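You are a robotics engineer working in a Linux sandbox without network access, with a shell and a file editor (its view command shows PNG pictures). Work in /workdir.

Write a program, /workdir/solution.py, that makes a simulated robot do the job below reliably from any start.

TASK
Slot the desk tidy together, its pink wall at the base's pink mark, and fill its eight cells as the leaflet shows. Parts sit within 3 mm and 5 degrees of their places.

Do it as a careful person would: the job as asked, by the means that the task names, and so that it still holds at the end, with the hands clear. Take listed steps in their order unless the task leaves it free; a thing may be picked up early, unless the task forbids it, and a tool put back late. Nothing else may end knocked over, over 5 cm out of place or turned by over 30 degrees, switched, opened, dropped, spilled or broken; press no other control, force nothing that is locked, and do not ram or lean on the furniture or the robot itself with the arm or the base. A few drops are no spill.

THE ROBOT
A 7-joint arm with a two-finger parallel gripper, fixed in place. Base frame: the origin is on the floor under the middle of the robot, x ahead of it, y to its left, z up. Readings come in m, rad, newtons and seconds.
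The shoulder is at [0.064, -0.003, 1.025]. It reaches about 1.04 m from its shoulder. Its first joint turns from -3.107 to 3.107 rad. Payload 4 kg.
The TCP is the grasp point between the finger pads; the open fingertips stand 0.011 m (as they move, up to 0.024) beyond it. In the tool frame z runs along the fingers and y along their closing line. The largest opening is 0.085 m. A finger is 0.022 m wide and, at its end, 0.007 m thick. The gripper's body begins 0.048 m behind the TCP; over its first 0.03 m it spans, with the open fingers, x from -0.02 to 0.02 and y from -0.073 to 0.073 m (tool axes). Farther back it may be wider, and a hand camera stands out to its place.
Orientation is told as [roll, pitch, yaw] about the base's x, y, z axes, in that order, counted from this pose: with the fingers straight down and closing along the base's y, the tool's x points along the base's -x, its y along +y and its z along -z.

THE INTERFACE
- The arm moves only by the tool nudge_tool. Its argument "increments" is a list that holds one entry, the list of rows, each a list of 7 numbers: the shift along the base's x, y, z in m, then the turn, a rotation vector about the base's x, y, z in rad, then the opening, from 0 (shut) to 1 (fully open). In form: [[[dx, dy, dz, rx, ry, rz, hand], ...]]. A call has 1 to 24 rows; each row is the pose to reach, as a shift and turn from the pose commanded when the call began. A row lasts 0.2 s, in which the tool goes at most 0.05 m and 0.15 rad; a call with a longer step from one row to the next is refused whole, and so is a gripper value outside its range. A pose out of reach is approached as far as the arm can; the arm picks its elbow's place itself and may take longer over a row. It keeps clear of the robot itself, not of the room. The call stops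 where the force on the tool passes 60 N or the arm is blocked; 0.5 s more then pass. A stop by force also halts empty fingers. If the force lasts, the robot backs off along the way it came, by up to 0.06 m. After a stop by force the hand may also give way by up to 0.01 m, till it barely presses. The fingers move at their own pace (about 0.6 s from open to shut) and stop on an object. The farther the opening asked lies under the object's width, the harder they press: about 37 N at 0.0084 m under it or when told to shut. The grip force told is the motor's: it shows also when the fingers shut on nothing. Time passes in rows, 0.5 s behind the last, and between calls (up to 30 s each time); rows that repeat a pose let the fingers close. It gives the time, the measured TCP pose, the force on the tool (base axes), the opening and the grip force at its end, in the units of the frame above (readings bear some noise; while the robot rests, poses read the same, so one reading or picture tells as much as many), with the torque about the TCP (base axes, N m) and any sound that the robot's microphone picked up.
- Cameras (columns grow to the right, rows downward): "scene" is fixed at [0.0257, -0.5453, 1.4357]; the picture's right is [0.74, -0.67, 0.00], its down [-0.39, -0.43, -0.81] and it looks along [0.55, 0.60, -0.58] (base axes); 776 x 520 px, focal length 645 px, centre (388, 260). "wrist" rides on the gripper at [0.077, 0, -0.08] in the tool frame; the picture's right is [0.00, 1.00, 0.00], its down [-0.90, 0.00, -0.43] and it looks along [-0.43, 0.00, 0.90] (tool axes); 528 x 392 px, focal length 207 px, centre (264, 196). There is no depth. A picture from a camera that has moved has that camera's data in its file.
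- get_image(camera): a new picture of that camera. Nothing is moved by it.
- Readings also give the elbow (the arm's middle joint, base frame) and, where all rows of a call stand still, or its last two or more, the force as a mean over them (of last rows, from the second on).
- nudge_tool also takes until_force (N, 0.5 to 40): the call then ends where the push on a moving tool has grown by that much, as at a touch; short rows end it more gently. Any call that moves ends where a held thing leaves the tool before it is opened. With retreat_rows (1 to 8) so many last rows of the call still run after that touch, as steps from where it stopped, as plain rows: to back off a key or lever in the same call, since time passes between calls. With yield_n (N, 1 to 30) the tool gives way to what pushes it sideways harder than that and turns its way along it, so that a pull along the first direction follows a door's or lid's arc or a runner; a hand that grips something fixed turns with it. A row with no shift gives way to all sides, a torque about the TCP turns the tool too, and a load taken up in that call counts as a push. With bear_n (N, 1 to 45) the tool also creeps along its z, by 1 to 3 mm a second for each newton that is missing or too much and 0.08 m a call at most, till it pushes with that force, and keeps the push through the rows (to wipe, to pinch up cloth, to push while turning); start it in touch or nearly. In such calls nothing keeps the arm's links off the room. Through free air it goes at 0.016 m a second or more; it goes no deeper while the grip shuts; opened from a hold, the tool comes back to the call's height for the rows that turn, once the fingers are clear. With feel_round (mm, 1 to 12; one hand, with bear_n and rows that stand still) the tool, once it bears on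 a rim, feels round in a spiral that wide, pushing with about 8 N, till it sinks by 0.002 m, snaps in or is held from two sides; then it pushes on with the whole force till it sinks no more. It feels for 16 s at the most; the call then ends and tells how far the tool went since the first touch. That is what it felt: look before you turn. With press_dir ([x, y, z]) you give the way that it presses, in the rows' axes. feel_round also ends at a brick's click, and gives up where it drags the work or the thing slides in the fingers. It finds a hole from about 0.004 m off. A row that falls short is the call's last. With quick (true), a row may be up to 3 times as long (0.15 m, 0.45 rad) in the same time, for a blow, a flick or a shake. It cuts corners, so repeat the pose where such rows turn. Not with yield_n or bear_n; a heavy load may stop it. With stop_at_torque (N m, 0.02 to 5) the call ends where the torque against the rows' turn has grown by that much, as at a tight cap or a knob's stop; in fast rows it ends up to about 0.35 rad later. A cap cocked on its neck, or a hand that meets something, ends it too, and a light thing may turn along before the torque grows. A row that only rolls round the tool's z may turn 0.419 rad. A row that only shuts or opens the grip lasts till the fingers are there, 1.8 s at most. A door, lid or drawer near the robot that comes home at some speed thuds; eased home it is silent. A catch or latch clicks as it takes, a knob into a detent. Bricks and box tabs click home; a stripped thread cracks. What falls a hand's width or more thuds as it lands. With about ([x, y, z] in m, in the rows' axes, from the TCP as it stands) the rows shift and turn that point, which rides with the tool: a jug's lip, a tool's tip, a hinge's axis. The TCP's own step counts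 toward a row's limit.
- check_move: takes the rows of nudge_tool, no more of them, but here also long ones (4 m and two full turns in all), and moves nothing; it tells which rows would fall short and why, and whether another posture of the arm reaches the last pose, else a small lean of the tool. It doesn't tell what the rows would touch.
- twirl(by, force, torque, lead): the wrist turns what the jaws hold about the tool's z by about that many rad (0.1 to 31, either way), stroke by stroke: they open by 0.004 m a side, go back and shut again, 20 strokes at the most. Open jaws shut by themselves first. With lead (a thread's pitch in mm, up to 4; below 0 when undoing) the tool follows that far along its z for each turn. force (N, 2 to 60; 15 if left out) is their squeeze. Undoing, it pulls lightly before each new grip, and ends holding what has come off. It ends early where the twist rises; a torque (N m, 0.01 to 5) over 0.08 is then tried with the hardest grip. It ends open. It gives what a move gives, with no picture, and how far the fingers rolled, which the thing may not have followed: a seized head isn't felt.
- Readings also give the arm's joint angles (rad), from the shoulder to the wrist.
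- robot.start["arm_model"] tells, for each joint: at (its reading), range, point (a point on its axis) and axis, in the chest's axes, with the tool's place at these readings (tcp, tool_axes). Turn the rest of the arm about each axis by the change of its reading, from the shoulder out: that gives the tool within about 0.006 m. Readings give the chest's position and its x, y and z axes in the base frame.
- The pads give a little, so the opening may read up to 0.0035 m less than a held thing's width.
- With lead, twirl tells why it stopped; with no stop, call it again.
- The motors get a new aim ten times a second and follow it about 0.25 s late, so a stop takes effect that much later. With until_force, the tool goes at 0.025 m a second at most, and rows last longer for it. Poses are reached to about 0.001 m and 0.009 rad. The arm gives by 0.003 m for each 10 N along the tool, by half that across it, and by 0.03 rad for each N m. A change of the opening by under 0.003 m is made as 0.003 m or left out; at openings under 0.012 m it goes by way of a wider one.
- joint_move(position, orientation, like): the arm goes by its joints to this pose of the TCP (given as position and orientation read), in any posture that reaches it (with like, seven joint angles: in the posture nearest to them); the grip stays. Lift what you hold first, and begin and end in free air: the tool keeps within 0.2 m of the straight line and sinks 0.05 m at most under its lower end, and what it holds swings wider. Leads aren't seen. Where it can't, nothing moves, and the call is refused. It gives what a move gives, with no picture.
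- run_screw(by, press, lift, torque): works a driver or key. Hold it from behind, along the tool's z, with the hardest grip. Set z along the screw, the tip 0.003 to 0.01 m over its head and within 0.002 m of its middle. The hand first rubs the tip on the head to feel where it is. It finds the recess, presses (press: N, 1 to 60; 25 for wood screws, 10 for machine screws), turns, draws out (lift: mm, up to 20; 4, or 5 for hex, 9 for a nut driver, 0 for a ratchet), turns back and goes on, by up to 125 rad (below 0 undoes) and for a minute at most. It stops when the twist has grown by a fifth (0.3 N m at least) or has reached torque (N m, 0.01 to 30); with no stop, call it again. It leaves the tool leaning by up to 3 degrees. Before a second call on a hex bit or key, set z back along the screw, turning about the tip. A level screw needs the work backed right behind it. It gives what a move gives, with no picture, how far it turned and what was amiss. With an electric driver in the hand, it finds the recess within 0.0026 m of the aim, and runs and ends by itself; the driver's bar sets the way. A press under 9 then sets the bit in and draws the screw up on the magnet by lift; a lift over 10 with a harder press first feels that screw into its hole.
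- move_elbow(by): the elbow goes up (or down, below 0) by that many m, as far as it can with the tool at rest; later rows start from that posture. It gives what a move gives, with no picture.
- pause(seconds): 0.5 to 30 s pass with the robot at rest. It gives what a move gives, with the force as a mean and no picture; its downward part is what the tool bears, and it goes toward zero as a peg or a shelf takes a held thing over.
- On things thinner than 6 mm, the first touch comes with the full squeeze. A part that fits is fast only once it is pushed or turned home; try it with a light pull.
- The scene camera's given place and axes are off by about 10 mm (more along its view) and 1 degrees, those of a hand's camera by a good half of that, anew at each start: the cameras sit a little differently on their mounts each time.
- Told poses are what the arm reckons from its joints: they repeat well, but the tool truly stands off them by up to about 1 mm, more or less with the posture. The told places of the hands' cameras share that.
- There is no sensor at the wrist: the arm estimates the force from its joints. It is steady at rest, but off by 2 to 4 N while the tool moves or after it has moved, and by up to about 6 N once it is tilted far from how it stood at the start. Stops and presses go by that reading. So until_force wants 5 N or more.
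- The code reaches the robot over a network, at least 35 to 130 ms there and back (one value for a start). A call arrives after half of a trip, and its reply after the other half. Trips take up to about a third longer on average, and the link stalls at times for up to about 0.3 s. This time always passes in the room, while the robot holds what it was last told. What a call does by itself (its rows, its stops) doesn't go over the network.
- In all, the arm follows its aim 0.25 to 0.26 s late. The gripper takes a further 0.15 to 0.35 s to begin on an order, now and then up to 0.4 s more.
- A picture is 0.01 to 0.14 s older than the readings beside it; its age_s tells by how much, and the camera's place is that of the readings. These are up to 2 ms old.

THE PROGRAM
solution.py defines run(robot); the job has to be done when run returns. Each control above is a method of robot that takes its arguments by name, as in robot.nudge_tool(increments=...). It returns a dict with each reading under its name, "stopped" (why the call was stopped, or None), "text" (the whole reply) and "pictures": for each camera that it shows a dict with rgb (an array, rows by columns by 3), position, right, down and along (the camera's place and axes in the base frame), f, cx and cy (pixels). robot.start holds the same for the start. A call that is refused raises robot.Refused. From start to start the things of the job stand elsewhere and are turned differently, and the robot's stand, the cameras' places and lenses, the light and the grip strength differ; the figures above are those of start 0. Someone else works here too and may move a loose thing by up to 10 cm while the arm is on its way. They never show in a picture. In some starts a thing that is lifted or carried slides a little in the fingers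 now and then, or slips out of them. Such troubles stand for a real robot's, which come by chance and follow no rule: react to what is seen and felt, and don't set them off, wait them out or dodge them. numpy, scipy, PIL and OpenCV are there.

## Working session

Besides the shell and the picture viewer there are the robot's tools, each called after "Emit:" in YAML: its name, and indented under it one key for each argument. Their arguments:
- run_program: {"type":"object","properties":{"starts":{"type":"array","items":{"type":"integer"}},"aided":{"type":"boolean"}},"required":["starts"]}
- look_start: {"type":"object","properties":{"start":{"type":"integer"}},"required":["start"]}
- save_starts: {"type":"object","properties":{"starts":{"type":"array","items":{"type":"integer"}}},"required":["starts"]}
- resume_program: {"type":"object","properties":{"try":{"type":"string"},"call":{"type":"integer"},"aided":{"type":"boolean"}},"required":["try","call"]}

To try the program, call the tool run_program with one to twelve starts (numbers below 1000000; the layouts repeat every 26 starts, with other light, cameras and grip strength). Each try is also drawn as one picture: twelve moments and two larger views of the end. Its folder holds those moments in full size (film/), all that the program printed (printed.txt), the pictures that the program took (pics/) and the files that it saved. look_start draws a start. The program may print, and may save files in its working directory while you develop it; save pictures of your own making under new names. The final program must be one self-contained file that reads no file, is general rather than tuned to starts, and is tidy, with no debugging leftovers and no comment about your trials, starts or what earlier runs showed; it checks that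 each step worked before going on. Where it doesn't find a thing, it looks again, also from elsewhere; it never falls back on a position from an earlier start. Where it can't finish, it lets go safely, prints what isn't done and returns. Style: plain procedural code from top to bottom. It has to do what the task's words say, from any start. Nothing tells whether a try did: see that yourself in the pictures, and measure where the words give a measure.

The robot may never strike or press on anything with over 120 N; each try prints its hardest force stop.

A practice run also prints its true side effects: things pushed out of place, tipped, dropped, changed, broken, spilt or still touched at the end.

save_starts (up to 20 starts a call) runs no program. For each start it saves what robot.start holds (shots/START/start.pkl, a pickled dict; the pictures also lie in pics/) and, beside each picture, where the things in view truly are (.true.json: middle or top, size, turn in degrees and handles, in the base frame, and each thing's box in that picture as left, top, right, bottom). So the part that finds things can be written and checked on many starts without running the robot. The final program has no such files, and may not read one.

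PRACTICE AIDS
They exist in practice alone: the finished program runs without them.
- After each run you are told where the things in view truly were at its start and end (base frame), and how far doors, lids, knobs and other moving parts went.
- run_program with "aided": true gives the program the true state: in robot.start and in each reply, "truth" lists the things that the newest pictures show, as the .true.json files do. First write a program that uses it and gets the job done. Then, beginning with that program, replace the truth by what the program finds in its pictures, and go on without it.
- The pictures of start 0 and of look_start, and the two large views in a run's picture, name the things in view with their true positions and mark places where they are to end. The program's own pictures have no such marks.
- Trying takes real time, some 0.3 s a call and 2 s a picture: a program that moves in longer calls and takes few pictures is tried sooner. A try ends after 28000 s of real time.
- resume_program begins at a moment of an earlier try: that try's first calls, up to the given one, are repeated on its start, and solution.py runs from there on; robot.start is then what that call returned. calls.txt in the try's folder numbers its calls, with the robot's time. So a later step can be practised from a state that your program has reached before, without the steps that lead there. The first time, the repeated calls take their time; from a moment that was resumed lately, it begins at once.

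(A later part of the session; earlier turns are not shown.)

```bash
cd /workdir; ls; wc -l src/*.py src_v1/*.py; cat src/a_shapes.py
```

```text
build.py
cal.pkl
cal0.py
cal1.py
cal2.py
col.py
dev.py
ed.py
exp_lib.py
held.pkl
leaf.py
mont.py
o1.txt
o2.txt
pics
q1.py
q2.py
q3.py
q4.py
q5.py
q6.py
q7.py
q8.py
q9.py
rect.py
runs
shots
snaps.pkl
sol.py
solution.py
src
src_v1
st.py
start0
t1.py
t2.py
t3.py
t4.py
t5.py
t6.py
t7.py
t8.py
tail.py
v
x_slip.py
x_tol.py
x_walls.py
   245 src/a_shapes.py
   486 src/b_vision.py
   252 src/c_plan.py
   100 src/d_motion.py
   140 src/e_find.py
   154 src/f_steps.py
   229 src_v1/a_shapes.py
   413 src_v1/b_vision.py
   205 src_v1/c_plan.py
   101 src_v1/d_motion.py
   140 src_v1/e_find.py
   154 src_v1/f_steps.py
  2619 total
"""Slots the desk tidy together and fills it as the leaflet shows, guided by the wrist camera.

Every thing is modelled as a few convex, coloured pieces. The same models serve to find the things in the
pictures and to keep the hand clear of them. Poses are 4 x 4 matrices in m, shapes are given in mm.
"""
import functools
import itertools
from types import SimpleNamespace

import cv2
import numpy as np
from scipy.ndimage import map_coordinates
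from scipy.spatial import ConvexHull
from scipy.spatial.transform import Rotation

MM = 0.001
inverse = np.linalg.inv


# ---------------------------------------------------------------- poses

def pose(position=(0, 0, 0), rotation=np.eye(3)):
    matrix = np.eye(4)
    matrix[:3, :3], matrix[:3, 3] = rotation, position
    return matrix


def shift(x, y, z):
    return pose((x, y, z))


def turn(axis, degrees):
    c, s = np.cos(np.radians(degrees)), np.sin(np.radians(degrees))
    i, j = {'x': (1, 2), 'y': (2, 0), 'z': (0, 1)}[axis]
    matrix = np.eye(4)
    matrix[i, i], matrix[i, j], matrix[j, i], matrix[j, j] = c, -s, s, c
    return matrix


def twist(six):
    """The pose for a shift and a rotation vector."""
    return pose(six[:3], Rotation.from_rotvec(six[3:]).as_matrix())


def untwist(matrix):
    return np.r_[matrix[:3, 3], Rotation.from_matrix(matrix[:3, :3]).as_rotvec()]


def about(point, motion):
    """The motion, made about the point instead of the origin."""
    return pose(point) @ motion @ pose(-point)


def apply(matrix, points):
    return points @ matrix[:3, :3].T + matrix[:3, 3]


def unit(vectors):
    return vectors / (np.linalg.norm(vectors, axis=-1, keepdims=True) + 1e-12)


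def heading(vector):
    return np.degrees(np.arctan2(vector[1], vector[0]))


def tilt(vector):
    """Degrees between a unit vector and straight up."""
    return np.degrees(np.arccos(np.clip(vector[2], -1, 1)))


def tool_pose(position, spin, lean=0, side=0):
    """Fingers down and the camera towards the heading spin; with lean the fingers point ahead of it."""
    return pose(position) @ turn('z', spin) @ turn('y', -lean) @ turn('x', 180 + side)


# ---------------------------------------------------------------- shapes

def piece(colour, corners):
    corners = np.array(list(corners), float) * MM
    planes = np.unique(np.round(ConvexHull(corners).equations, 6), axis=0)
    return SimpleNamespace(colour=colour, corners=corners, planes=planes)


def block(colour, x, y, z):
    return piece(colour, itertools.product(x, y, z))


def drum(colour, *rings):
    """A round piece through rings of (radius, height)."""
    angles = np.linspace(0, 2 * np.pi, 24, endpoint=False)
    return piece(colour, [(r * np.cos(a), r * np.sin(a), z) for r, z in rings for a in angles])


def board(colour, outline):
    return piece(colour, [(x, y, z) for x, z in outline for y in (-3, 3)])


def thing(name, kind, colour, pieces, **more):
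    corners = np.vstack([p.corners for p in pieces])
    middle = (corners.min(0) + corners.max(0)) / 2
    return SimpleNamespace(name=name, kind=kind, colour=colour, pieces=pieces, corners=corners, middle=middle,
                           radius=np.linalg.norm(corners - middle, axis=1).max(), top=corners[:, 2].max(),
                           planes=np.vstack([p.planes for p in pieces]),
                           firsts=np.cumsum([0] + [len(p.planes) for p in pieces[:-1]]),
                           hull=piece(colour, corners / MM).planes, is_wall=kind in ('long', 'cross'),
                           pose=None, last_seen=None, seat=None, placed=False, **more)


def make_base():
    """Origin in the middle of the top face, the pink mark towards -x."""
    slots = [block('hole', (x - 3.25, x + 3.25), (y - 12.4, y + 12.4), (0, 0.02))
             for x in (-48, 0, 48) for y in (-72, 72)]
    return thing('base', 'base', 'wood', [block('wood', (-68, 68), (-120, 120), (-15, 0)),
                                          block('pink', (-67.5, -60.5), (-30, 30), (0, 0.02))] + slots)


def make_wall(name, kind, colour, outlines, creases, top_edge):
    """The creases are the corners of its outline; the top edge's frame lies on the middle of that edge."""
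    return thing(name, kind, colour, [board(colour, outline) for outline in outlines], width=6 * MM,
                 creases=np.array([(x, 0, z) for x, z in creases]) * MM, top_edge=top_edge)


def make_long_wall(colour, height):
    """Origin in the middle of the edge that rests on the base, x along the wall."""
    half = height / 2
    ends = [-108] + [x + side for x in (-96, -48, 0, 48, 96) for side in (-3.35, 3.35)] + [108]
    strip = [(-108, 0), (108, 0), (108, half), (-108, half)]
    teeth = [[(a, half), (b, half), (b, height - 2.5), (b - 2.5, height), (a + 2.5, height), (a, height - 2.5)]
             for a, b in zip(ends[::2], ends[1::2])]
    tabs = [[(x - 12, 0), (x + 12, 0), (x + 12, -7.5), (x + 10.5, -9), (x - 10.5, -9), (x - 12, -7.5)]
            for x in (-72, 72)]
    creases = [corner for corner in sum(teeth, strip) if corner not in strip[2:]]
    return make_wall(colour + ' wall', 'long', colour, [strip] + teeth + tabs, creases, shift(0, 0, height * MM))


def make_cross_wall(number):
    """Origin in the middle of the lower edge, the tall end towards +x."""
    ends = [-60, -51.35, -44.65, -3.35, 3.35, 44.65, 51.35, 60]
    outlines = [[(a, foot), (b, foot), (b, 52 + b / 4), (a, 52 + a / 4)]
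                for a, b, foot in zip(ends, ends[1:], (0, 20, 0, 26, 0, 32, 0))]
    return make_wall(f'cross wall {number}', 'cross', 'white', outlines, [(60, 0), (60, 67), (-60, 37), (-60, 0)],
                     shift(0, 0, 52 * MM) @ turn('y', -14))


def make_box(name, height):
    """Origin in the middle of the foot, as for all items."""
    colour = name.split()[0]
    ends = (0, 0.22 * height, 0.3 * height, height)
    pieces = [block(c, (-18, 18), (-18, 18), z) for c, z in zip((colour, 'white', colour), zip(ends, ends[1:]))]
    return thing(name, 'box', colour, pieces, width=36 * MM, body=height * MM)


def make_tube(name, width, ends, spout=()):
    """A round item whose bands are by turns white and coloured; the last one is a little wider."""
    colour, r = name.split()[0], width / 2
    pieces = [drum('white', (r - 2, 0), (r - 0.5, 2), (r - 0.5, ends[0]))]
    for band, low, high in zip(itertools.cycle((colour, 'white')), ends, ends[1:]):
        radius = r if high == ends[-1] else r - 0.4
        pieces.append(drum(band, (radius, low), (radius, high)))
    pieces += [drum(colour, *rings) for rings in spout]
    return thing(name, 'tube', colour, pieces, width=width * MM, body=ends[-1] * MM)


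def make_items():
    return [make_tube('green bottle', 36, (5.5, 15, 20, 80, 85), [((10.5, 85), (10.5, 102)), ((3.5, 102), (2, 115))]),
            make_box('orange box', 100),
            make_tube('purple tube', 36, (5.5, 15, 20, 75.5, 81, 100)),
            make_box('blue box', 94),
            make_tube('red pot', 36, (5.5, 10.5, 14.5, 49.3, 54.7, 72)),
            make_box('black box', 72),
            make_tube('yellow pot', 36, (5.5, 10.5, 14.5, 49.3, 54.7, 72)),
            make_tube('teal stick', 33, (5.5, 10.5, 14.5, 45.5, 51, 82))]


def fingertip(opening):
    """How far the fingertips stand beyond the TCP."""
    return np.sqrt(0.0575 ** 2 - (opening / 2 - 0.0057) ** 2) - 0.033


def make_hand(opening):
    """The fingers and the hand in the tool frame, for an opening in m."""
    h, tip = opening / MM / 2, fingertip(opening) / MM
    knuckle = (55.5 + h * 0.153, -64 - h * 0.54)
    pieces = []
    for s in (-1, 1):
        pieces.append(block('hand', (-11, 11), (s * h, s * (h + 7)), (tip - 37.5, tip)))
        pieces.append(block('hand', (-7.5, 7.5), (s * h, s * (h + 13.5)), (tip - 40, tip - 6)))
        pieces.append(piece('hand', [(u, s * (h + y), tip - z) for x, y, z in (
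            (7.5, 0, 37), (7.5, 13.5, 37), (13.5, 27, 45), (13.5, 32, 49), (13.5, 32, 58), (13.5, 0, 58))
            for u in (-x, x)]))
        for x, a, b in ((13.5, (h + 25, tip - 52), knuckle), (19.5, (h + 7.5, tip - 45), (13.2, -77.5))):
            pieces.append(piece('hand', [(u, s * (y + dy), z + dz) for u in (-x, x) for y, z in (a, b)
                                         for dy, dz in ((-7, 0), (7, 0), (0, -7), (0, 7))]))
    pieces.append(block('hand', (-30, 30), (-43, 43), (-90, -60)))
    return thing('hand', 'hand', 'hand', pieces)


@functools.lru_cache
def hand_points(opening):
    """Points all over the fingers, and over the wrist and the camera with some room to spare."""
    bulk = [drum('hand', (48, -80), (55, -130), (55, -340)), block('hand', (-66, -35), (-28, 28), (-133, -67)),
            block('hand', (30, 111), (-30, 30), (-128, -67)), block('hand', (0, 93), (-53, 53), (-178, -122))]
    points = []
    for parts, spacing in ((make_hand(opening).pieces, 4 * MM), (bulk, 14 * MM)):
        lines = np.vstack([np.linspace(a, b, int(np.linalg.norm(b - a) / spacing) + 2)
                           for part in parts for a, b in itertools.combinations(part.corners, 2)])
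        points += [np.vstack([part.corners for part in parts]),
                   lines[np.unique(np.round(lines / spacing / 1.5), axis=0, return_index=True)[1]]]
    return np.vstack(points)


def clearance(w, points, obstacles):
    """How far at least the points are from the obstacles, up to 3 cm. Room above table and mat counts more."""
    gap = min(0.03, 2.5 * (points[:, 2].min() - w.table))
    for one in obstacles:
        local = apply(inverse(one.pose), points)
        near = local[((local > one.corners.min(0) - gap) & (local < one.corners.max(0) + gap)).all(1)]
        if len(near):
            outside = (near @ one.hull[:, :3].T + one.hull[:, 3]).max(1).min()
            gap = min(gap, 2.5 * outside if one.kind == 'mat' else outside)
        if gap < 0:
            break
    return gap


def cast(things, origin, rays):
    """For each unit ray: how far it goes, and the thing and the colour that it meets first."""
    depth = np.full(len(rays), np.inf)
    names, colours = np.full(len(rays), '', object), np.full(len(rays), '', object)
    for one in things:
        centre = apply(one.pose, one.middle) - origin
        near = np.flatnonzero(centre @ centre - (rays @ centre) ** 2 < one.radius ** 2)
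        if not len(near):
            continue
        height = one.planes[:, :3] @ apply(inverse(one.pose), origin) + one.planes[:, 3]
        rate = rays[near] @ (one.pose[:3, :3] @ one.planes[:, :3].T) + 1e-12
        crossing = -height / rate
        enter = np.maximum.reduceat(np.where(rate < 0, crossing, 0), one.firsts, axis=1)
        leave = np.minimum.reduceat(np.where(rate > 0, crossing, np.inf), one.firsts, axis=1)
        enter[enter >= leave] = np.inf
        first, hit = enter.argmin(1), enter.min(1)
        nearer = hit < depth[near]
        depth[near[nearer]], names[near[nearer]] = hit[nearer], one.name
        colours[near[nearer]] = np.array([p.colour for p in one.pieces], object)[first[nearer]]
    return depth, names, colours
```

```bash
cd /workdir; cat src/b_vision.py
```

```text
# ---------------------------------------------------------------- pictures

MOUNT = shift(0.077, 0, -0.08) @ turn('y', -25.5) @ turn('z', 90)
WOOD = np.array([150., 119., 80.])
# colour: (hue, its tolerance, least saturation)
HUES = {'red': (1, 9, 0.55), 'orange': (22, 6.5, 0.68), 'wood': (33, 6, 0.35), 'yellow': (48, 10, 0.62),
        'green': (118, 26, 0.35), 'teal': (175, 22, 0.35), 'blue': (224, 18, 0.4), 'purple': (278, 22, 0.35),
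        'pink': (336, 15, 0.3)}


def ramp(values, low, high):
    return np.clip((values - low) / (high - low), 0, 1)


def make_view(picture, opening):
    """A wrist picture with the tool pose that it was taken from."""
    axes = Rotation.from_matrix(np.column_stack([picture[k] for k in ('right', 'down', 'along')])).as_matrix()
    return SimpleNamespace(rgb=picture['rgb'], f=picture['f'], centre=np.array([picture['cx'], picture['cy']]) - 0.5,
                           told=pose(picture['position'], axes) @ inverse(MOUNT), opening=opening, maps={})


def tool_of(w, view):
    return pose(-w.offset) @ view.told


def camera_of(w, view):
    return tool_of(w, view) @ w.mount


def to_pixels(view, local):
    """Pixels for points in the camera's frame."""
    return local[..., :2] / np.maximum(local[..., 2:], 1e-3) * view.f + view.centre


def project(w, view, points):
    return to_pixels(view, apply(inverse(camera_of(w, view)), points))


def rays_of(view, camera, pixels):
    return unit(np.column_stack([(pixels - view.centre) / view.f, np.ones(len(pixels))])) @ camera[:3, :3].T


def sample(image, pixels):
    return map_coordinates(image, [pixels[..., 1], pixels[..., 0]], order=1, mode='constant')


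def silhouette(w, view, things):
    """A mask, a little too large, of where the things show."""
    mask = np.zeros(view.rgb.shape[:2], np.float32)
    for one in things:
        to_camera = inverse(camera_of(w, view)) @ one.pose
        for part in one.pieces:
            local = apply(to_camera, part.corners)
            if local[:, 2].min() > 0.002:
                cv2.fillConvexPoly(mask, cv2.convexHull(np.round(to_pixels(view, local)).astype(np.int32)), 1)
    return cv2.dilate(mask, np.ones((7, 7), np.uint8))


def shade(w, view, colour):
    """How much each pixel is of a colour, from 0 to 1; 'free' is what the hand doesn't hide."""
    if colour in view.maps:
        return view.maps[colour]
    if colour == 'free':
        hand = make_hand(view.opening)
        hand.pose = tool_of(w, view)
        result = 1 - silhouette(w, view, [hand])
    elif colour == 'rgb':
        result = view.rgb * w.balance
    elif colour == 'hsv':
        result = cv2.cvtColor(cv2.GaussianBlur(shade(w, view, 'rgb'), (0, 0), 0.6) / 255, cv2.COLOR_RGB2HSV)
    else:
        hue, saturation, value = np.moveaxis(shade(w, view, 'hsv'), 2, 0)
        if colour == 'hole':
            around = cv2.morphologyEx(value, cv2.MORPH_CLOSE, np.ones((27, 27), np.uint8))
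            result = ramp(1 - value / (around + 0.01), 0.15, 0.55)
        elif colour == 'white':
            result = ramp(saturation, 0.38, 0.18) * ramp(value, 0.2, 0.35)
        elif colour == 'black':
            result = ramp(saturation, 0.42, 0.25) * ramp(value, 0.33, 0.22)
        else:
            middle, tolerance, least = HUES[colour]
            off = np.abs((hue - middle + 180) % 360 - 180)
            result = (ramp(off, 1.4 * tolerance, 0.8 * tolerance) * ramp(saturation, least - 0.1, least + 0.05)
                      * ramp(value, 0.06, 0.12))
    view.maps[colour] = result.astype(np.float32)
    return view.maps[colour]


# ---------------------------------------------------------------- fitting models to pictures

def outline(w, view, group, others):
    """Points on the borders of the group's pieces that should show in the view.

    Gives the points, their pixels, the outward directions in the picture and the pieces' colours.
    """
    camera = camera_of(w, view)
    points, ahead, colours = [], [], []
    for one in group:
        to_camera = inverse(camera) @ one.pose
        for part in one.pieces:
            local = apply(to_camera, part.corners)
            if part.colour == 'wood' or local[:, 2].min() < 0.01:
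                continue
            pixels = to_pixels(view, local)
            ring = cv2.convexHull(pixels.astype(np.float32), returnPoints=False).ravel()
            lengths = np.linalg.norm(pixels[np.roll(ring, -1)] - pixels[ring], axis=1)
            marks = np.r_[0, np.cumsum(lengths)]
            along = np.linspace(0, marks[-1], int(np.clip(marks[-1] / 3, 8, 120)), endpoint=False) + 0.5
            edge = np.clip(np.searchsorted(marks, along) - 1, 0, len(ring) - 1)
            a, b = part.corners[ring[edge]], part.corners[np.roll(ring, -1)[edge]]
            spot = a + (b - a) * np.clip((along - marks[edge]) / (lengths[edge] + 1e-9), 0, 1)[:, None]
            points.append(apply(one.pose, spot))
            ahead.append(apply(one.pose, spot + unit(b - a) * 1e-4))
            colours += [part.colour] * len(spot)
    if not points:
        return np.zeros((0, 3)), np.zeros((0, 2)), np.zeros((0, 2)), np.zeros(0, object)
    points, colours = np.vstack(points), np.array(colours, object)
    pixels = project(w, view, points)
    normals = unit(project(w, view, np.vstack(ahead)) - pixels) @ np.array([[0, -1], [1, 0]])
    free = shade(w, view, 'free')
    keep = np.flatnonzero(np.minimum(sample(free, pixels + 3 * normals), sample(free, pixels - 3 * normals)) > 0.99)
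    points, pixels, normals, colours = points[keep], pixels[keep], normals[keep], colours[keep]
    scene, origin = group + others, camera[:3, 3]
    depth, _, inside = cast(scene, origin, rays_of(view, camera, pixels - 0.3 * normals))
    beyond, _, outside = cast(scene, origin, rays_of(view, camera, pixels + 2 * normals))
    reach = np.linalg.norm(points - origin, axis=1)
    keep = (inside == colours) & (outside != colours) & (depth > reach - 0.006) & (beyond > reach - 0.012)
    return points[keep], pixels[keep], normals[keep], colours[keep]


def find_edges(w, view, pixels, normals, colours, span):
    """Looks across each border for the step from its colour to another. Gives the offsets and the steps' sizes."""
    steps = np.arange(-span - 3, span + 3.01, 0.5)
    track = pixels[:, None] + steps[None, :, None] * normals[:, None]
    rgb = shade(w, view, 'rgb')
    profile = np.stack([sample(rgb[..., k], track) for k in range(3)], -1)
    match = np.zeros(track.shape[:2])
    for colour in set(colours):
        match[colours == colour] = sample(shade(w, view, colour), track[colours == colour])
    free = sample(shade(w, view, 'free'), track) > 0.99
    slope = np.linalg.norm(profile[:, 5:-3] - profile[:, 3:-5], axis=2)
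    drop = np.clip(match[:, :-8] - match[:, 8:], 0, 1) * free[:, :-8] * free[:, 8:]
    steps = steps[4:-4]
    merit = np.minimum(slope, 25 + 0.1 * slope) * drop * np.exp(-0.5 * (steps / (span + 1)) ** 2)
    rows, best = np.arange(len(pixels)), merit.argmax(1)
    close = np.abs(steps[None] - steps[best][:, None]) <= 1.0
    best = (slope * close).argmax(1)
    close = np.abs(steps[None] - steps[best][:, None]) <= 1.5
    weight = np.clip(slope - 0.6 * slope[rows, best][:, None], 0, None) * close + 1e-9
    return (weight * steps).sum(1) / weight.sum(1), drop[rows, best] * ramp(slope[rows, best], 4, 10)


def edge_equations(w, view, group, others, span):
    """Per border point: the point, how its pixel moves outwards as it moves, the offset found and its weight."""
    points, pixels, normals, colours = outline(w, view, group, others)
    if not len(points):
        return points, points, np.zeros(0), np.zeros(0)
    offsets, sizes = find_edges(w, view, pixels, normals, colours, span)
    camera = camera_of(w, view)
    local = apply(inverse(camera), points)
    inwards = -(normals * local[:, :2]).sum(1) / local[:, 2]
    gradient = np.column_stack([normals, inwards]) * (view.f / local[:, 2:]) @ camera[:3, :3].T
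    return points, gradient, offsets, ramp(sizes, 0.2, 0.5)


def motion_rows(frame, points, gradient):
    """How the pixels move with a twist of the points in this frame."""
    local, along = apply(inverse(frame), points), gradient @ frame[:3, :3]
    return np.hstack([along, np.cross(local, along)])


def solve(rows, offsets, weights, drift, slack, scale):
    """Robust least squares step. The unknowns have drifted from where they are expected within their slack."""
    step = np.zeros(len(slack))
    for width in (4 * scale, 2 * scale, scale, scale, scale):
        robust = weights / (1 + ((rows @ step - offsets) / width) ** 2)
        scaled = rows * slack
        step = slack * np.linalg.solve(scaled.T @ (scaled * robust[:, None]) + np.eye(len(slack)),
                                       scaled.T @ (robust * offsets) - drift / slack)
    return step


def slack_of(x=0.0, y=0.0, z=0.0, roll=0.0, pitch=0.0, yaw=0.0):
    """How far a fit may expect to move, in mm and degrees."""
    return np.r_[np.array([x, y, z]) * MM, np.radians([roll, pitch, yaw])] + 1e-7


def fit(w, views, group, others, slack, spans=(6, 4, 3, 2), frame=None):
    """Moves the group as one body onto the edges in the views. Gives the share of its borders that is found.

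    In that share the few borders that alone tell of some way of moving count for more.
    """
    frame = pose(apply(group[0].pose, group[0].middle)) if frame is None else frame
    starts, total = [one.pose for one in group], np.eye(4)
    for span in spans:
        parts = [edge_equations(w, view, group, others, span) for view in views]
        points, gradient, offsets, weights = (np.concatenate(p) for p in zip(*parts))
        if weights.sum() < 8:
            return 0.0
        rows = motion_rows(frame @ total, points, gradient)
        step = solve(rows, offsets, 0.2 * weights, untwist(total), slack, 0.25 * span)
        total = total @ twist(step)
        for one, start in zip(group, starts):
            one.pose = frame @ total @ inverse(frame) @ start
    leverage = (rows @ inverse(rows.T @ rows + np.diag(slack_of(1, 1, 1, 1, 1, 1) ** -2)) * rows).sum(1)
    found = weights * (np.abs(rows @ step - offsets) < 1.0)
    return np.average(found, weights=leverage) * len(found) / (len(found) + 15)


def calibrate(w, views, base, spans):
    """Fits the camera's place on the hand together with the base's pose. Gives the share of borders found."""
    frame, first, total, found = base.pose, w.mount, np.zeros(12), 0.0
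    slack = np.r_[slack_of(30, 30, 10, yaw=10), slack_of(10, 10, 10, 1.5, 1.5, 1.5)]
    for span in spans:
        parts = []
        for view in views:
            points, gradient, offsets, weights = edge_equations(w, view, [base], [], span)
            parts.append((np.hstack([motion_rows(base.pose, points, gradient),
                                     -motion_rows(camera_of(w, view), points, gradient)]), offsets, weights))
        rows, offsets, weights = (np.concatenate(p) for p in zip(*parts))
        step = solve(rows, offsets, weights, total, slack, 0.25 * span)
        total += step
        base.pose, w.mount = frame @ twist(total[:6]), first @ twist(total[6:])
        found = (weights * (np.abs(rows @ step - offsets) < 1.0)).sum() / (len(weights) + 15)
    for view in views:
        view.maps.pop('free', None)
    return found


def balance_colours(w, views, base):
    """Sets the colour gains so that the base's bare top looks as wood does under white light."""
    spots = apply(base.pose, np.array(list(itertools.product((-0.024, 0, 0.024), (-0.04, -0.02, 0, 0.02, 0.04), [0]))))
    seen = []
    for view in views:
        pixels = project(w, view, spots)
        pixels = pixels[sample(shade(w, view, 'free'), pixels) > 0.99]
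        seen.append(np.column_stack([sample(view.rgb[..., k].astype(float), pixels) for k in range(3)]))
        view.maps.clear()
    w.balance = WOOD / np.median(np.vstack(seen), axis=0)


# ---------------------------------------------------------------- searching the table

CELL = 2 * MM
GRID = np.stack(np.meshgrid(np.arange(0.15, 0.95, CELL), np.arange(-0.65, 0.85, CELL), indexing='ij'), -1)


def cells_of(points):
    """The column and row of the table's grid under each point."""
    return np.round((points[:, 1::-1] - GRID[0, 0, ::-1]) / CELL).astype(np.int32)


def layer(w, views, colours, height, known=()):
    """A map of the table at one height: how well the views agree on these colours. Steep views count most."""
    spots = np.dstack([GRID, np.full(GRID.shape[:2], height)]).astype(np.float32)
    total, count = np.zeros((2,) + GRID.shape[:2], np.float32)
    for view in views:
        camera = camera_of(w, view).astype(np.float32)
        rays = spots - camera[:3, 3]
        pixels = to_pixels(view, rays @ camera[:3, :3]).astype(np.float32)
        free = shade(w, view, 'free') * (1 - silhouette(w, view, known))
        weight = cv2.remap(free, pixels, None, cv2.INTER_LINEAR) * (rays[..., 2] ** 2 / (rays ** 2).sum(2)) ** 4
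        total += weight * cv2.remap(sum(shade(w, view, c) for c in colours), pixels, None, cv2.INTER_LINEAR)
        count += weight
    return total / np.maximum(count, 0.003)


def stamp(corners_list, placing, size):
    """The top view of some pieces as a small picture in the table's grid."""
    picture = np.zeros((size * 4, size * 4), np.uint8)
    for corners in corners_list:
        spots = apply(placing, corners)[:, 1::-1] / CELL * 4 + size * 2 - 0.5
        cv2.fillConvexPoly(picture, cv2.convexHull(np.round(spots).astype(np.int32)), 255)
    return cv2.resize(picture, (size, size), interpolation=cv2.INTER_AREA).astype(np.float32) / 255


def propose(evidence, corners_list, rest, yaws, count, gap):
    """The likeliest poses at which a footprint, resting so, fills the evidence and has none from a gap around it."""
    cells = int(gap / CELL)
    reach = max(np.linalg.norm(apply(rest, c)[:, :2], axis=1).max() for c in corners_list)
    size = 2 * (int(reach / CELL) + cells) + 11
    best, best_yaw = np.full(evidence.shape, -1.0, np.float32), np.zeros(evidence.shape)
    for yaw in yaws:
        inside = stamp(corners_list, turn('z', yaw) @ rest, size)
        grown = cv2.dilate(inside, cv2.getStructuringElement(cv2.MORPH_ELLIPSE, (2 * cells + 1,) * 2))
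        around = cv2.dilate(grown, np.ones((7, 7))) - grown
        score = cv2.filter2D(evidence, -1, inside / inside.sum() - around / around.sum())
        best_yaw[score > best] = yaw
        best = np.maximum(best, score)
    found = []
    while len(found) < count and best.max() > 0.12:
        at = np.unravel_index(best.argmax(), best.shape)
        found.append(shift(*GRID[at], 0) @ turn('z', best_yaw[at]) @ rest)
        cv2.fillConvexPoly(best, cv2.convexHull(cells_of(apply(found[-1], np.vstack(corners_list)))), -1)
        cv2.circle(best, (int(at[1]), int(at[0])), 12, -1, -1)
    return found


def find_base(w, views, base, height):
    """Finds the bare base by its six slots and its mark."""
    evidence = layer(w, views, ('hole', 'pink'), height)
    tried = []
    for guess in propose(evidence, [p.corners for p in base.pieces[1:]], shift(0, 0, height), range(0, 360, 3), 4, 0.002):
        base.pose = guess
        tried.append((fit(w, views, [base], [], slack_of(20, 20, 15, 1, 1, 10)), base.pose))
    found, base.pose = max(tried, key=lambda t: t[0], default=(0, None))
    return found


def guesses(w, views, one, others, count):
    """Poses in which the thing might stand or lie on the table."""
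    corners, floor = [p.corners for p in one.pieces], w.table + 3 * MM
    known, mat = [other for other in others if other.kind != 'base'], w.scenery[0]
    margin = 0.01 if one.is_wall else 0.25
    near_mat = (np.abs(GRID - mat.pose[:2, 3]) < mat.corners.max(0)[:2] + margin).all(2).astype(np.float32)

    def evidence(height, widest):
        seen = layer(w, views, [one.colour], height, known)
        return near_mat * cv2.morphologyEx(seen, cv2.MORPH_TOPHAT, np.ones((int(widest / CELL) | 1,) * 2))

    if one.is_wall:
        foot = w.mat - one.corners[:, 2].min()
        seen = evidence(foot + (one.top - 4 * MM if one.kind == 'long' else 0.034), 0.04)
        found = propose(seen, corners, shift(0, 0, foot), range(0, 180, 3), count, 0.006)
        return found + [p @ turn('z', 180) for p in found if one.kind == 'cross']
    seen = np.minimum(evidence(floor + 0.012, 0.08), evidence(floor + one.body - 0.008, 0.08))
    standing = propose(seen, corners, shift(0, 0, floor), range(0, 90, 15) if one.kind == 'box' else [0], count, 0.01)
    lying = propose(evidence(floor + 0.7 * one.width, 0.08), corners,
                    shift(-one.top / 2, 0, floor + one.width / 2) @ turn('y', 90), range(0, 180, 10), count, 0.01)
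    return standing + lying + [p @ shift(0, 0, one.top) @ turn('x', 180) for p in lying]


def coverage(w, views, one, others):
    """How much of the thing's visible surface has its colour, and how many pixels that is judged by.

    A long wall looks much the same all along, so its colour counts against it where it shows beyond its ends.
    """
    region = one
    if one.kind == 'long':
        region = thing('', '', one.colour, [block(one.colour, (-150, 150), (-3, 3), (0, one.top / MM))])
        region.pose = one.pose
    total = count = 0.0
    for view in views:
        pixels, camera = project(w, view, apply(one.pose, region.corners)), camera_of(w, view)
        low, high = np.maximum(pixels.min(0), 0), np.minimum(pixels.max(0), view.rgb.shape[1::-1])
        if (high - low).min() < 1:
            continue
        step = max(1.5, np.sqrt(np.prod(high - low) / 2500))
        pixels = np.stack(np.meshgrid(*(np.arange(a, b, step) for a, b in zip(low, high))), -1).reshape(-1, 2)
        pixels = pixels[sample(shade(w, view, 'free'), pixels) > 0.99]
        pixels = pixels[cast([region], camera[:3, 3], rays_of(view, camera, pixels))[2] == one.colour]
        _, names, colours = cast([one] + others, camera[:3, 3], rays_of(view, camera, pixels))
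        seen = sample(shade(w, view, one.colour), pixels) * step ** 2
        total += seen[names == one.name].sum()
        count += (names == one.name).sum() * step ** 2 + seen[colours != one.colour].sum()
    return total / (count + 1), count


def best_fit(w, views, one, others, starts, slack, spans, frame=None):
    """Fits the thing from each of some poses and leaves it at the best. Gives its rating."""
    tried = []
    for one.pose in starts:
        share = fit(w, views, [one], others, slack, spans, frame)
        tried.append((share * coverage(w, views, one, others)[0], one.pose))
    rating, one.pose = max(tried, key=lambda t: t[0])
    return rating


def squared(one):
    """The nearest pose in which the thing stands upright or lies level."""
    up = one.pose[2, :3]
    wanted = np.eye(3)[np.abs(up).argmax()] * np.sign(up[np.abs(up).argmax()])
    if one.kind == 'tube' and abs(up[2]) < 0.7:
        wanted = unit(up * (1, 1, 0))
    return one.pose @ about(one.middle, twist(np.r_[0, 0, 0, np.cross(wanted, up)]))


def settle(w, views, one, others, spans=(8, 5, 3, 2)):
    """Fits a thing at rest and rates the result. It is taken to lean only if that fits better."""
    given, square, mat = one.pose, squared(one), w.scenery[0]
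    slack = slack_of(6, 6, 1, 0.5, 0.5, 5) if one.is_wall else slack_of(8, 8, 3, 0.2, 0.2, 12)
    rating = best_fit(w, views, one, others, [square], slack, spans)
    if one.is_wall and rating > 0.05:
        starts = [one.pose @ shift(x * MM, 0, 0) for x in (0, -12, 12, -24, 24)]
        rating = best_fit(w, views, one, others, starts, slack, spans[1:])
    level_pose = one.pose
    beyond = (np.abs(apply(one.pose, one.corners) - mat.pose[:3, 3]) - mat.corners.max(0))[:, :2].max(1)
    may_lean = rating > 0.05 and (beyond.min() < 0 < beyond.max() or rating < 0.2)
    if may_lean or tilt(square[:3, :3] @ given[2, :3]) > 3:
        leaning = best_fit(w, views, one, others, [given, level_pose], slack_of(5, 5, 3, 6, 6, 5), spans[1:])
        rating, one.pose = (leaning, one.pose) if leaning > 1.2 * rating else (rating, level_pose)
    return rating


def nearest_views(w, views, one, count):
    """The views that show the thing from nearest by."""
    corners, middle = apply(one.pose, one.corners), apply(one.pose, one.middle)
    showing = [v for v in views if sample(shade(w, v, 'free'), project(w, v, corners)).mean() > 0.3]
    return sorted(showing, key=lambda v: np.linalg.norm(camera_of(w, v)[:3, 3] - middle))[:count]


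def search(w, views, one, others, count):
    """The poses in which the thing may stand or lie on the table, each with its rating."""
    results = []
    for one.pose in guesses(w, views, one, others, count):
        near = nearest_views(w, views, one, 3)
        if near:
            results.append((settle(w, near, one, others), one.pose))
    one.pose = None
    return results


def colour_gauge(w, views, colour, others):
    """A function that tells for points in space how well the views agree that something of this colour is there."""
    solids, maps = others + [one for one in w.scenery if one.kind != 'slope'], []
    for view in views:
        camera, seen = camera_of(w, view), cv2.GaussianBlur(shade(w, view, colour), (0, 0), 1)[::2, ::2]
        pixels = 2.0 * np.indices(seen.shape)[::-1].reshape(2, -1).T
        depth, _, colours = cast(solids, camera[:3, 3], rays_of(view, camera, pixels))
        colours[np.isinf(depth)] = 'white'
        useless = (colours == colour).reshape(seen.shape) | (shade(w, view, 'free')[::2, ::2] < 1)
        depth = np.where(cv2.dilate(useless.astype(np.uint8), np.ones((3, 3))), -1, depth.reshape(seen.shape))
        maps.append((view, inverse(camera).astype(np.float32), np.pad(seen, 1), np.pad(depth, 1, constant_values=-1)))

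    def gauge(points):
        total, count, points = 0.2, 0.7, points.astype(np.float32)
        for view, to_camera, seen, depth in maps:
            local = apply(to_camera, points)
            column, row = np.clip(to_pixels(view, local) / 2 + 1.5, 0, np.array(seen.shape[::-1]) - 1).astype(int).T
            shows = np.linalg.norm(local, axis=1) < depth[row, column] + 0.002
            total, count = total + shows * seen[row, column], count + shows
        return total / count * (points[:, 2] > w.table)

    return gauge


def hunt(w, views, one, others):
    """Like search, but for any pose at all: many trial poses grope their way into the thing's colour."""
    gauge, random = colour_gauge(w, views, one.colour, others), np.random.default_rng(len(w.offsets))
    points = np.vstack([0.85 * p.corners + 0.15 * p.corners.mean(0) for p in one.pieces if p.colour == one.colour])
    points = points[np.unique(np.round(points / 0.012), axis=0, return_index=True)[1]] - one.middle

    def rate(middles, turns):
        spots = middles[:, None] + points @ turns.as_matrix().transpose(0, 2, 1)
        return gauge(spots.reshape(-1, 3)).reshape(len(middles), -1).mean(1)

    spots = GRID[::3, ::3][(np.abs(GRID[::3, ::3] - w.base.pose[:2, 3]) < (0.28, 0.55)).all(2)]
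    spots = np.vstack([np.column_stack([spots, np.full(len(spots), w.mat + z)]) for z in np.arange(0.004, 0.14, 0.01)])
    chances = gauge(spots).astype(float) ** 12
    middles = spots[random.choice(len(spots), 6000, p=chances / chances.sum())]
    turns = Rotation.from_quat(random.normal(size=(len(middles), 4)))
    rates = rate(middles, turns)
    for keep, stride in zip(np.geomspace(600, 60, 90).astype(int), np.geomspace(0.015, 0.0015, 90)):
        best = np.argsort(-rates)[:keep]
        middles, turns, rates = middles[best], turns[best], rates[best]
        steps = random.normal(size=(keep, 6)) * random.uniform(0, stride, (keep, 6))
        moved, turned = middles + steps[:, :3], turns * Rotation.from_rotvec(steps[:, 3:] / 0.03)
        better = rate(moved, turned) > rates
        middles[better] = moved[better]
        turns = Rotation.from_quat(np.where(better[:, None], turned.as_quat(), turns.as_quat()))
        rates = rate(middles, turns)
    results, tried = [], []
    for k in np.argsort(-rates):
        one.pose = pose(middles[k], turns[k].as_matrix()) @ pose(-one.middle)
        extent = np.r_[middles[k], np.ptp(apply(one.pose, one.corners), axis=0)]
        near = nearest_views(w, views, one, 4)
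        if near and len(tried) < 4 and all(np.abs(extent - other).max() > 0.008 for other in tried):
            tried.append(extent)
            flips = [one.pose @ about(one.middle, turn(axis, angle)) for axis, angle in
                     [('x', 0), ('x', 180), ('y', 180), ('z', 180)][:4 if one.kind == 'cross' else 2]]
            best_fit(w, near, one, others, flips, slack_of(6, 6, 6, 10, 10, 10), (10, 6, 4, 3, 2))
            results.append((settle(w, near, one, others), one.pose))
    one.pose = None
    return results


def find_mat(w, views):
    """The middle of the mat that the base lies on, and its depth and length in mm."""
    wood = layer(w, views, ['wood'], w.mat, [one for one in w.things if one.pose is not None and one.kind != 'base'])
    labels = cv2.connectedComponents(cv2.morphologyEx((wood > 0.5).astype(np.uint8), cv2.MORPH_OPEN, np.ones((9, 9))))[1]
    under_base = tuple(np.round((w.base.pose[:2, 3] - GRID[0, 0]) / CELL).astype(int))
    spots = GRID[labels == labels[under_base]]
    low, high = spots.min(0), spots.max(0)
    return shift(*(low + high) / 2, w.mat), *(high - low) / MM
```

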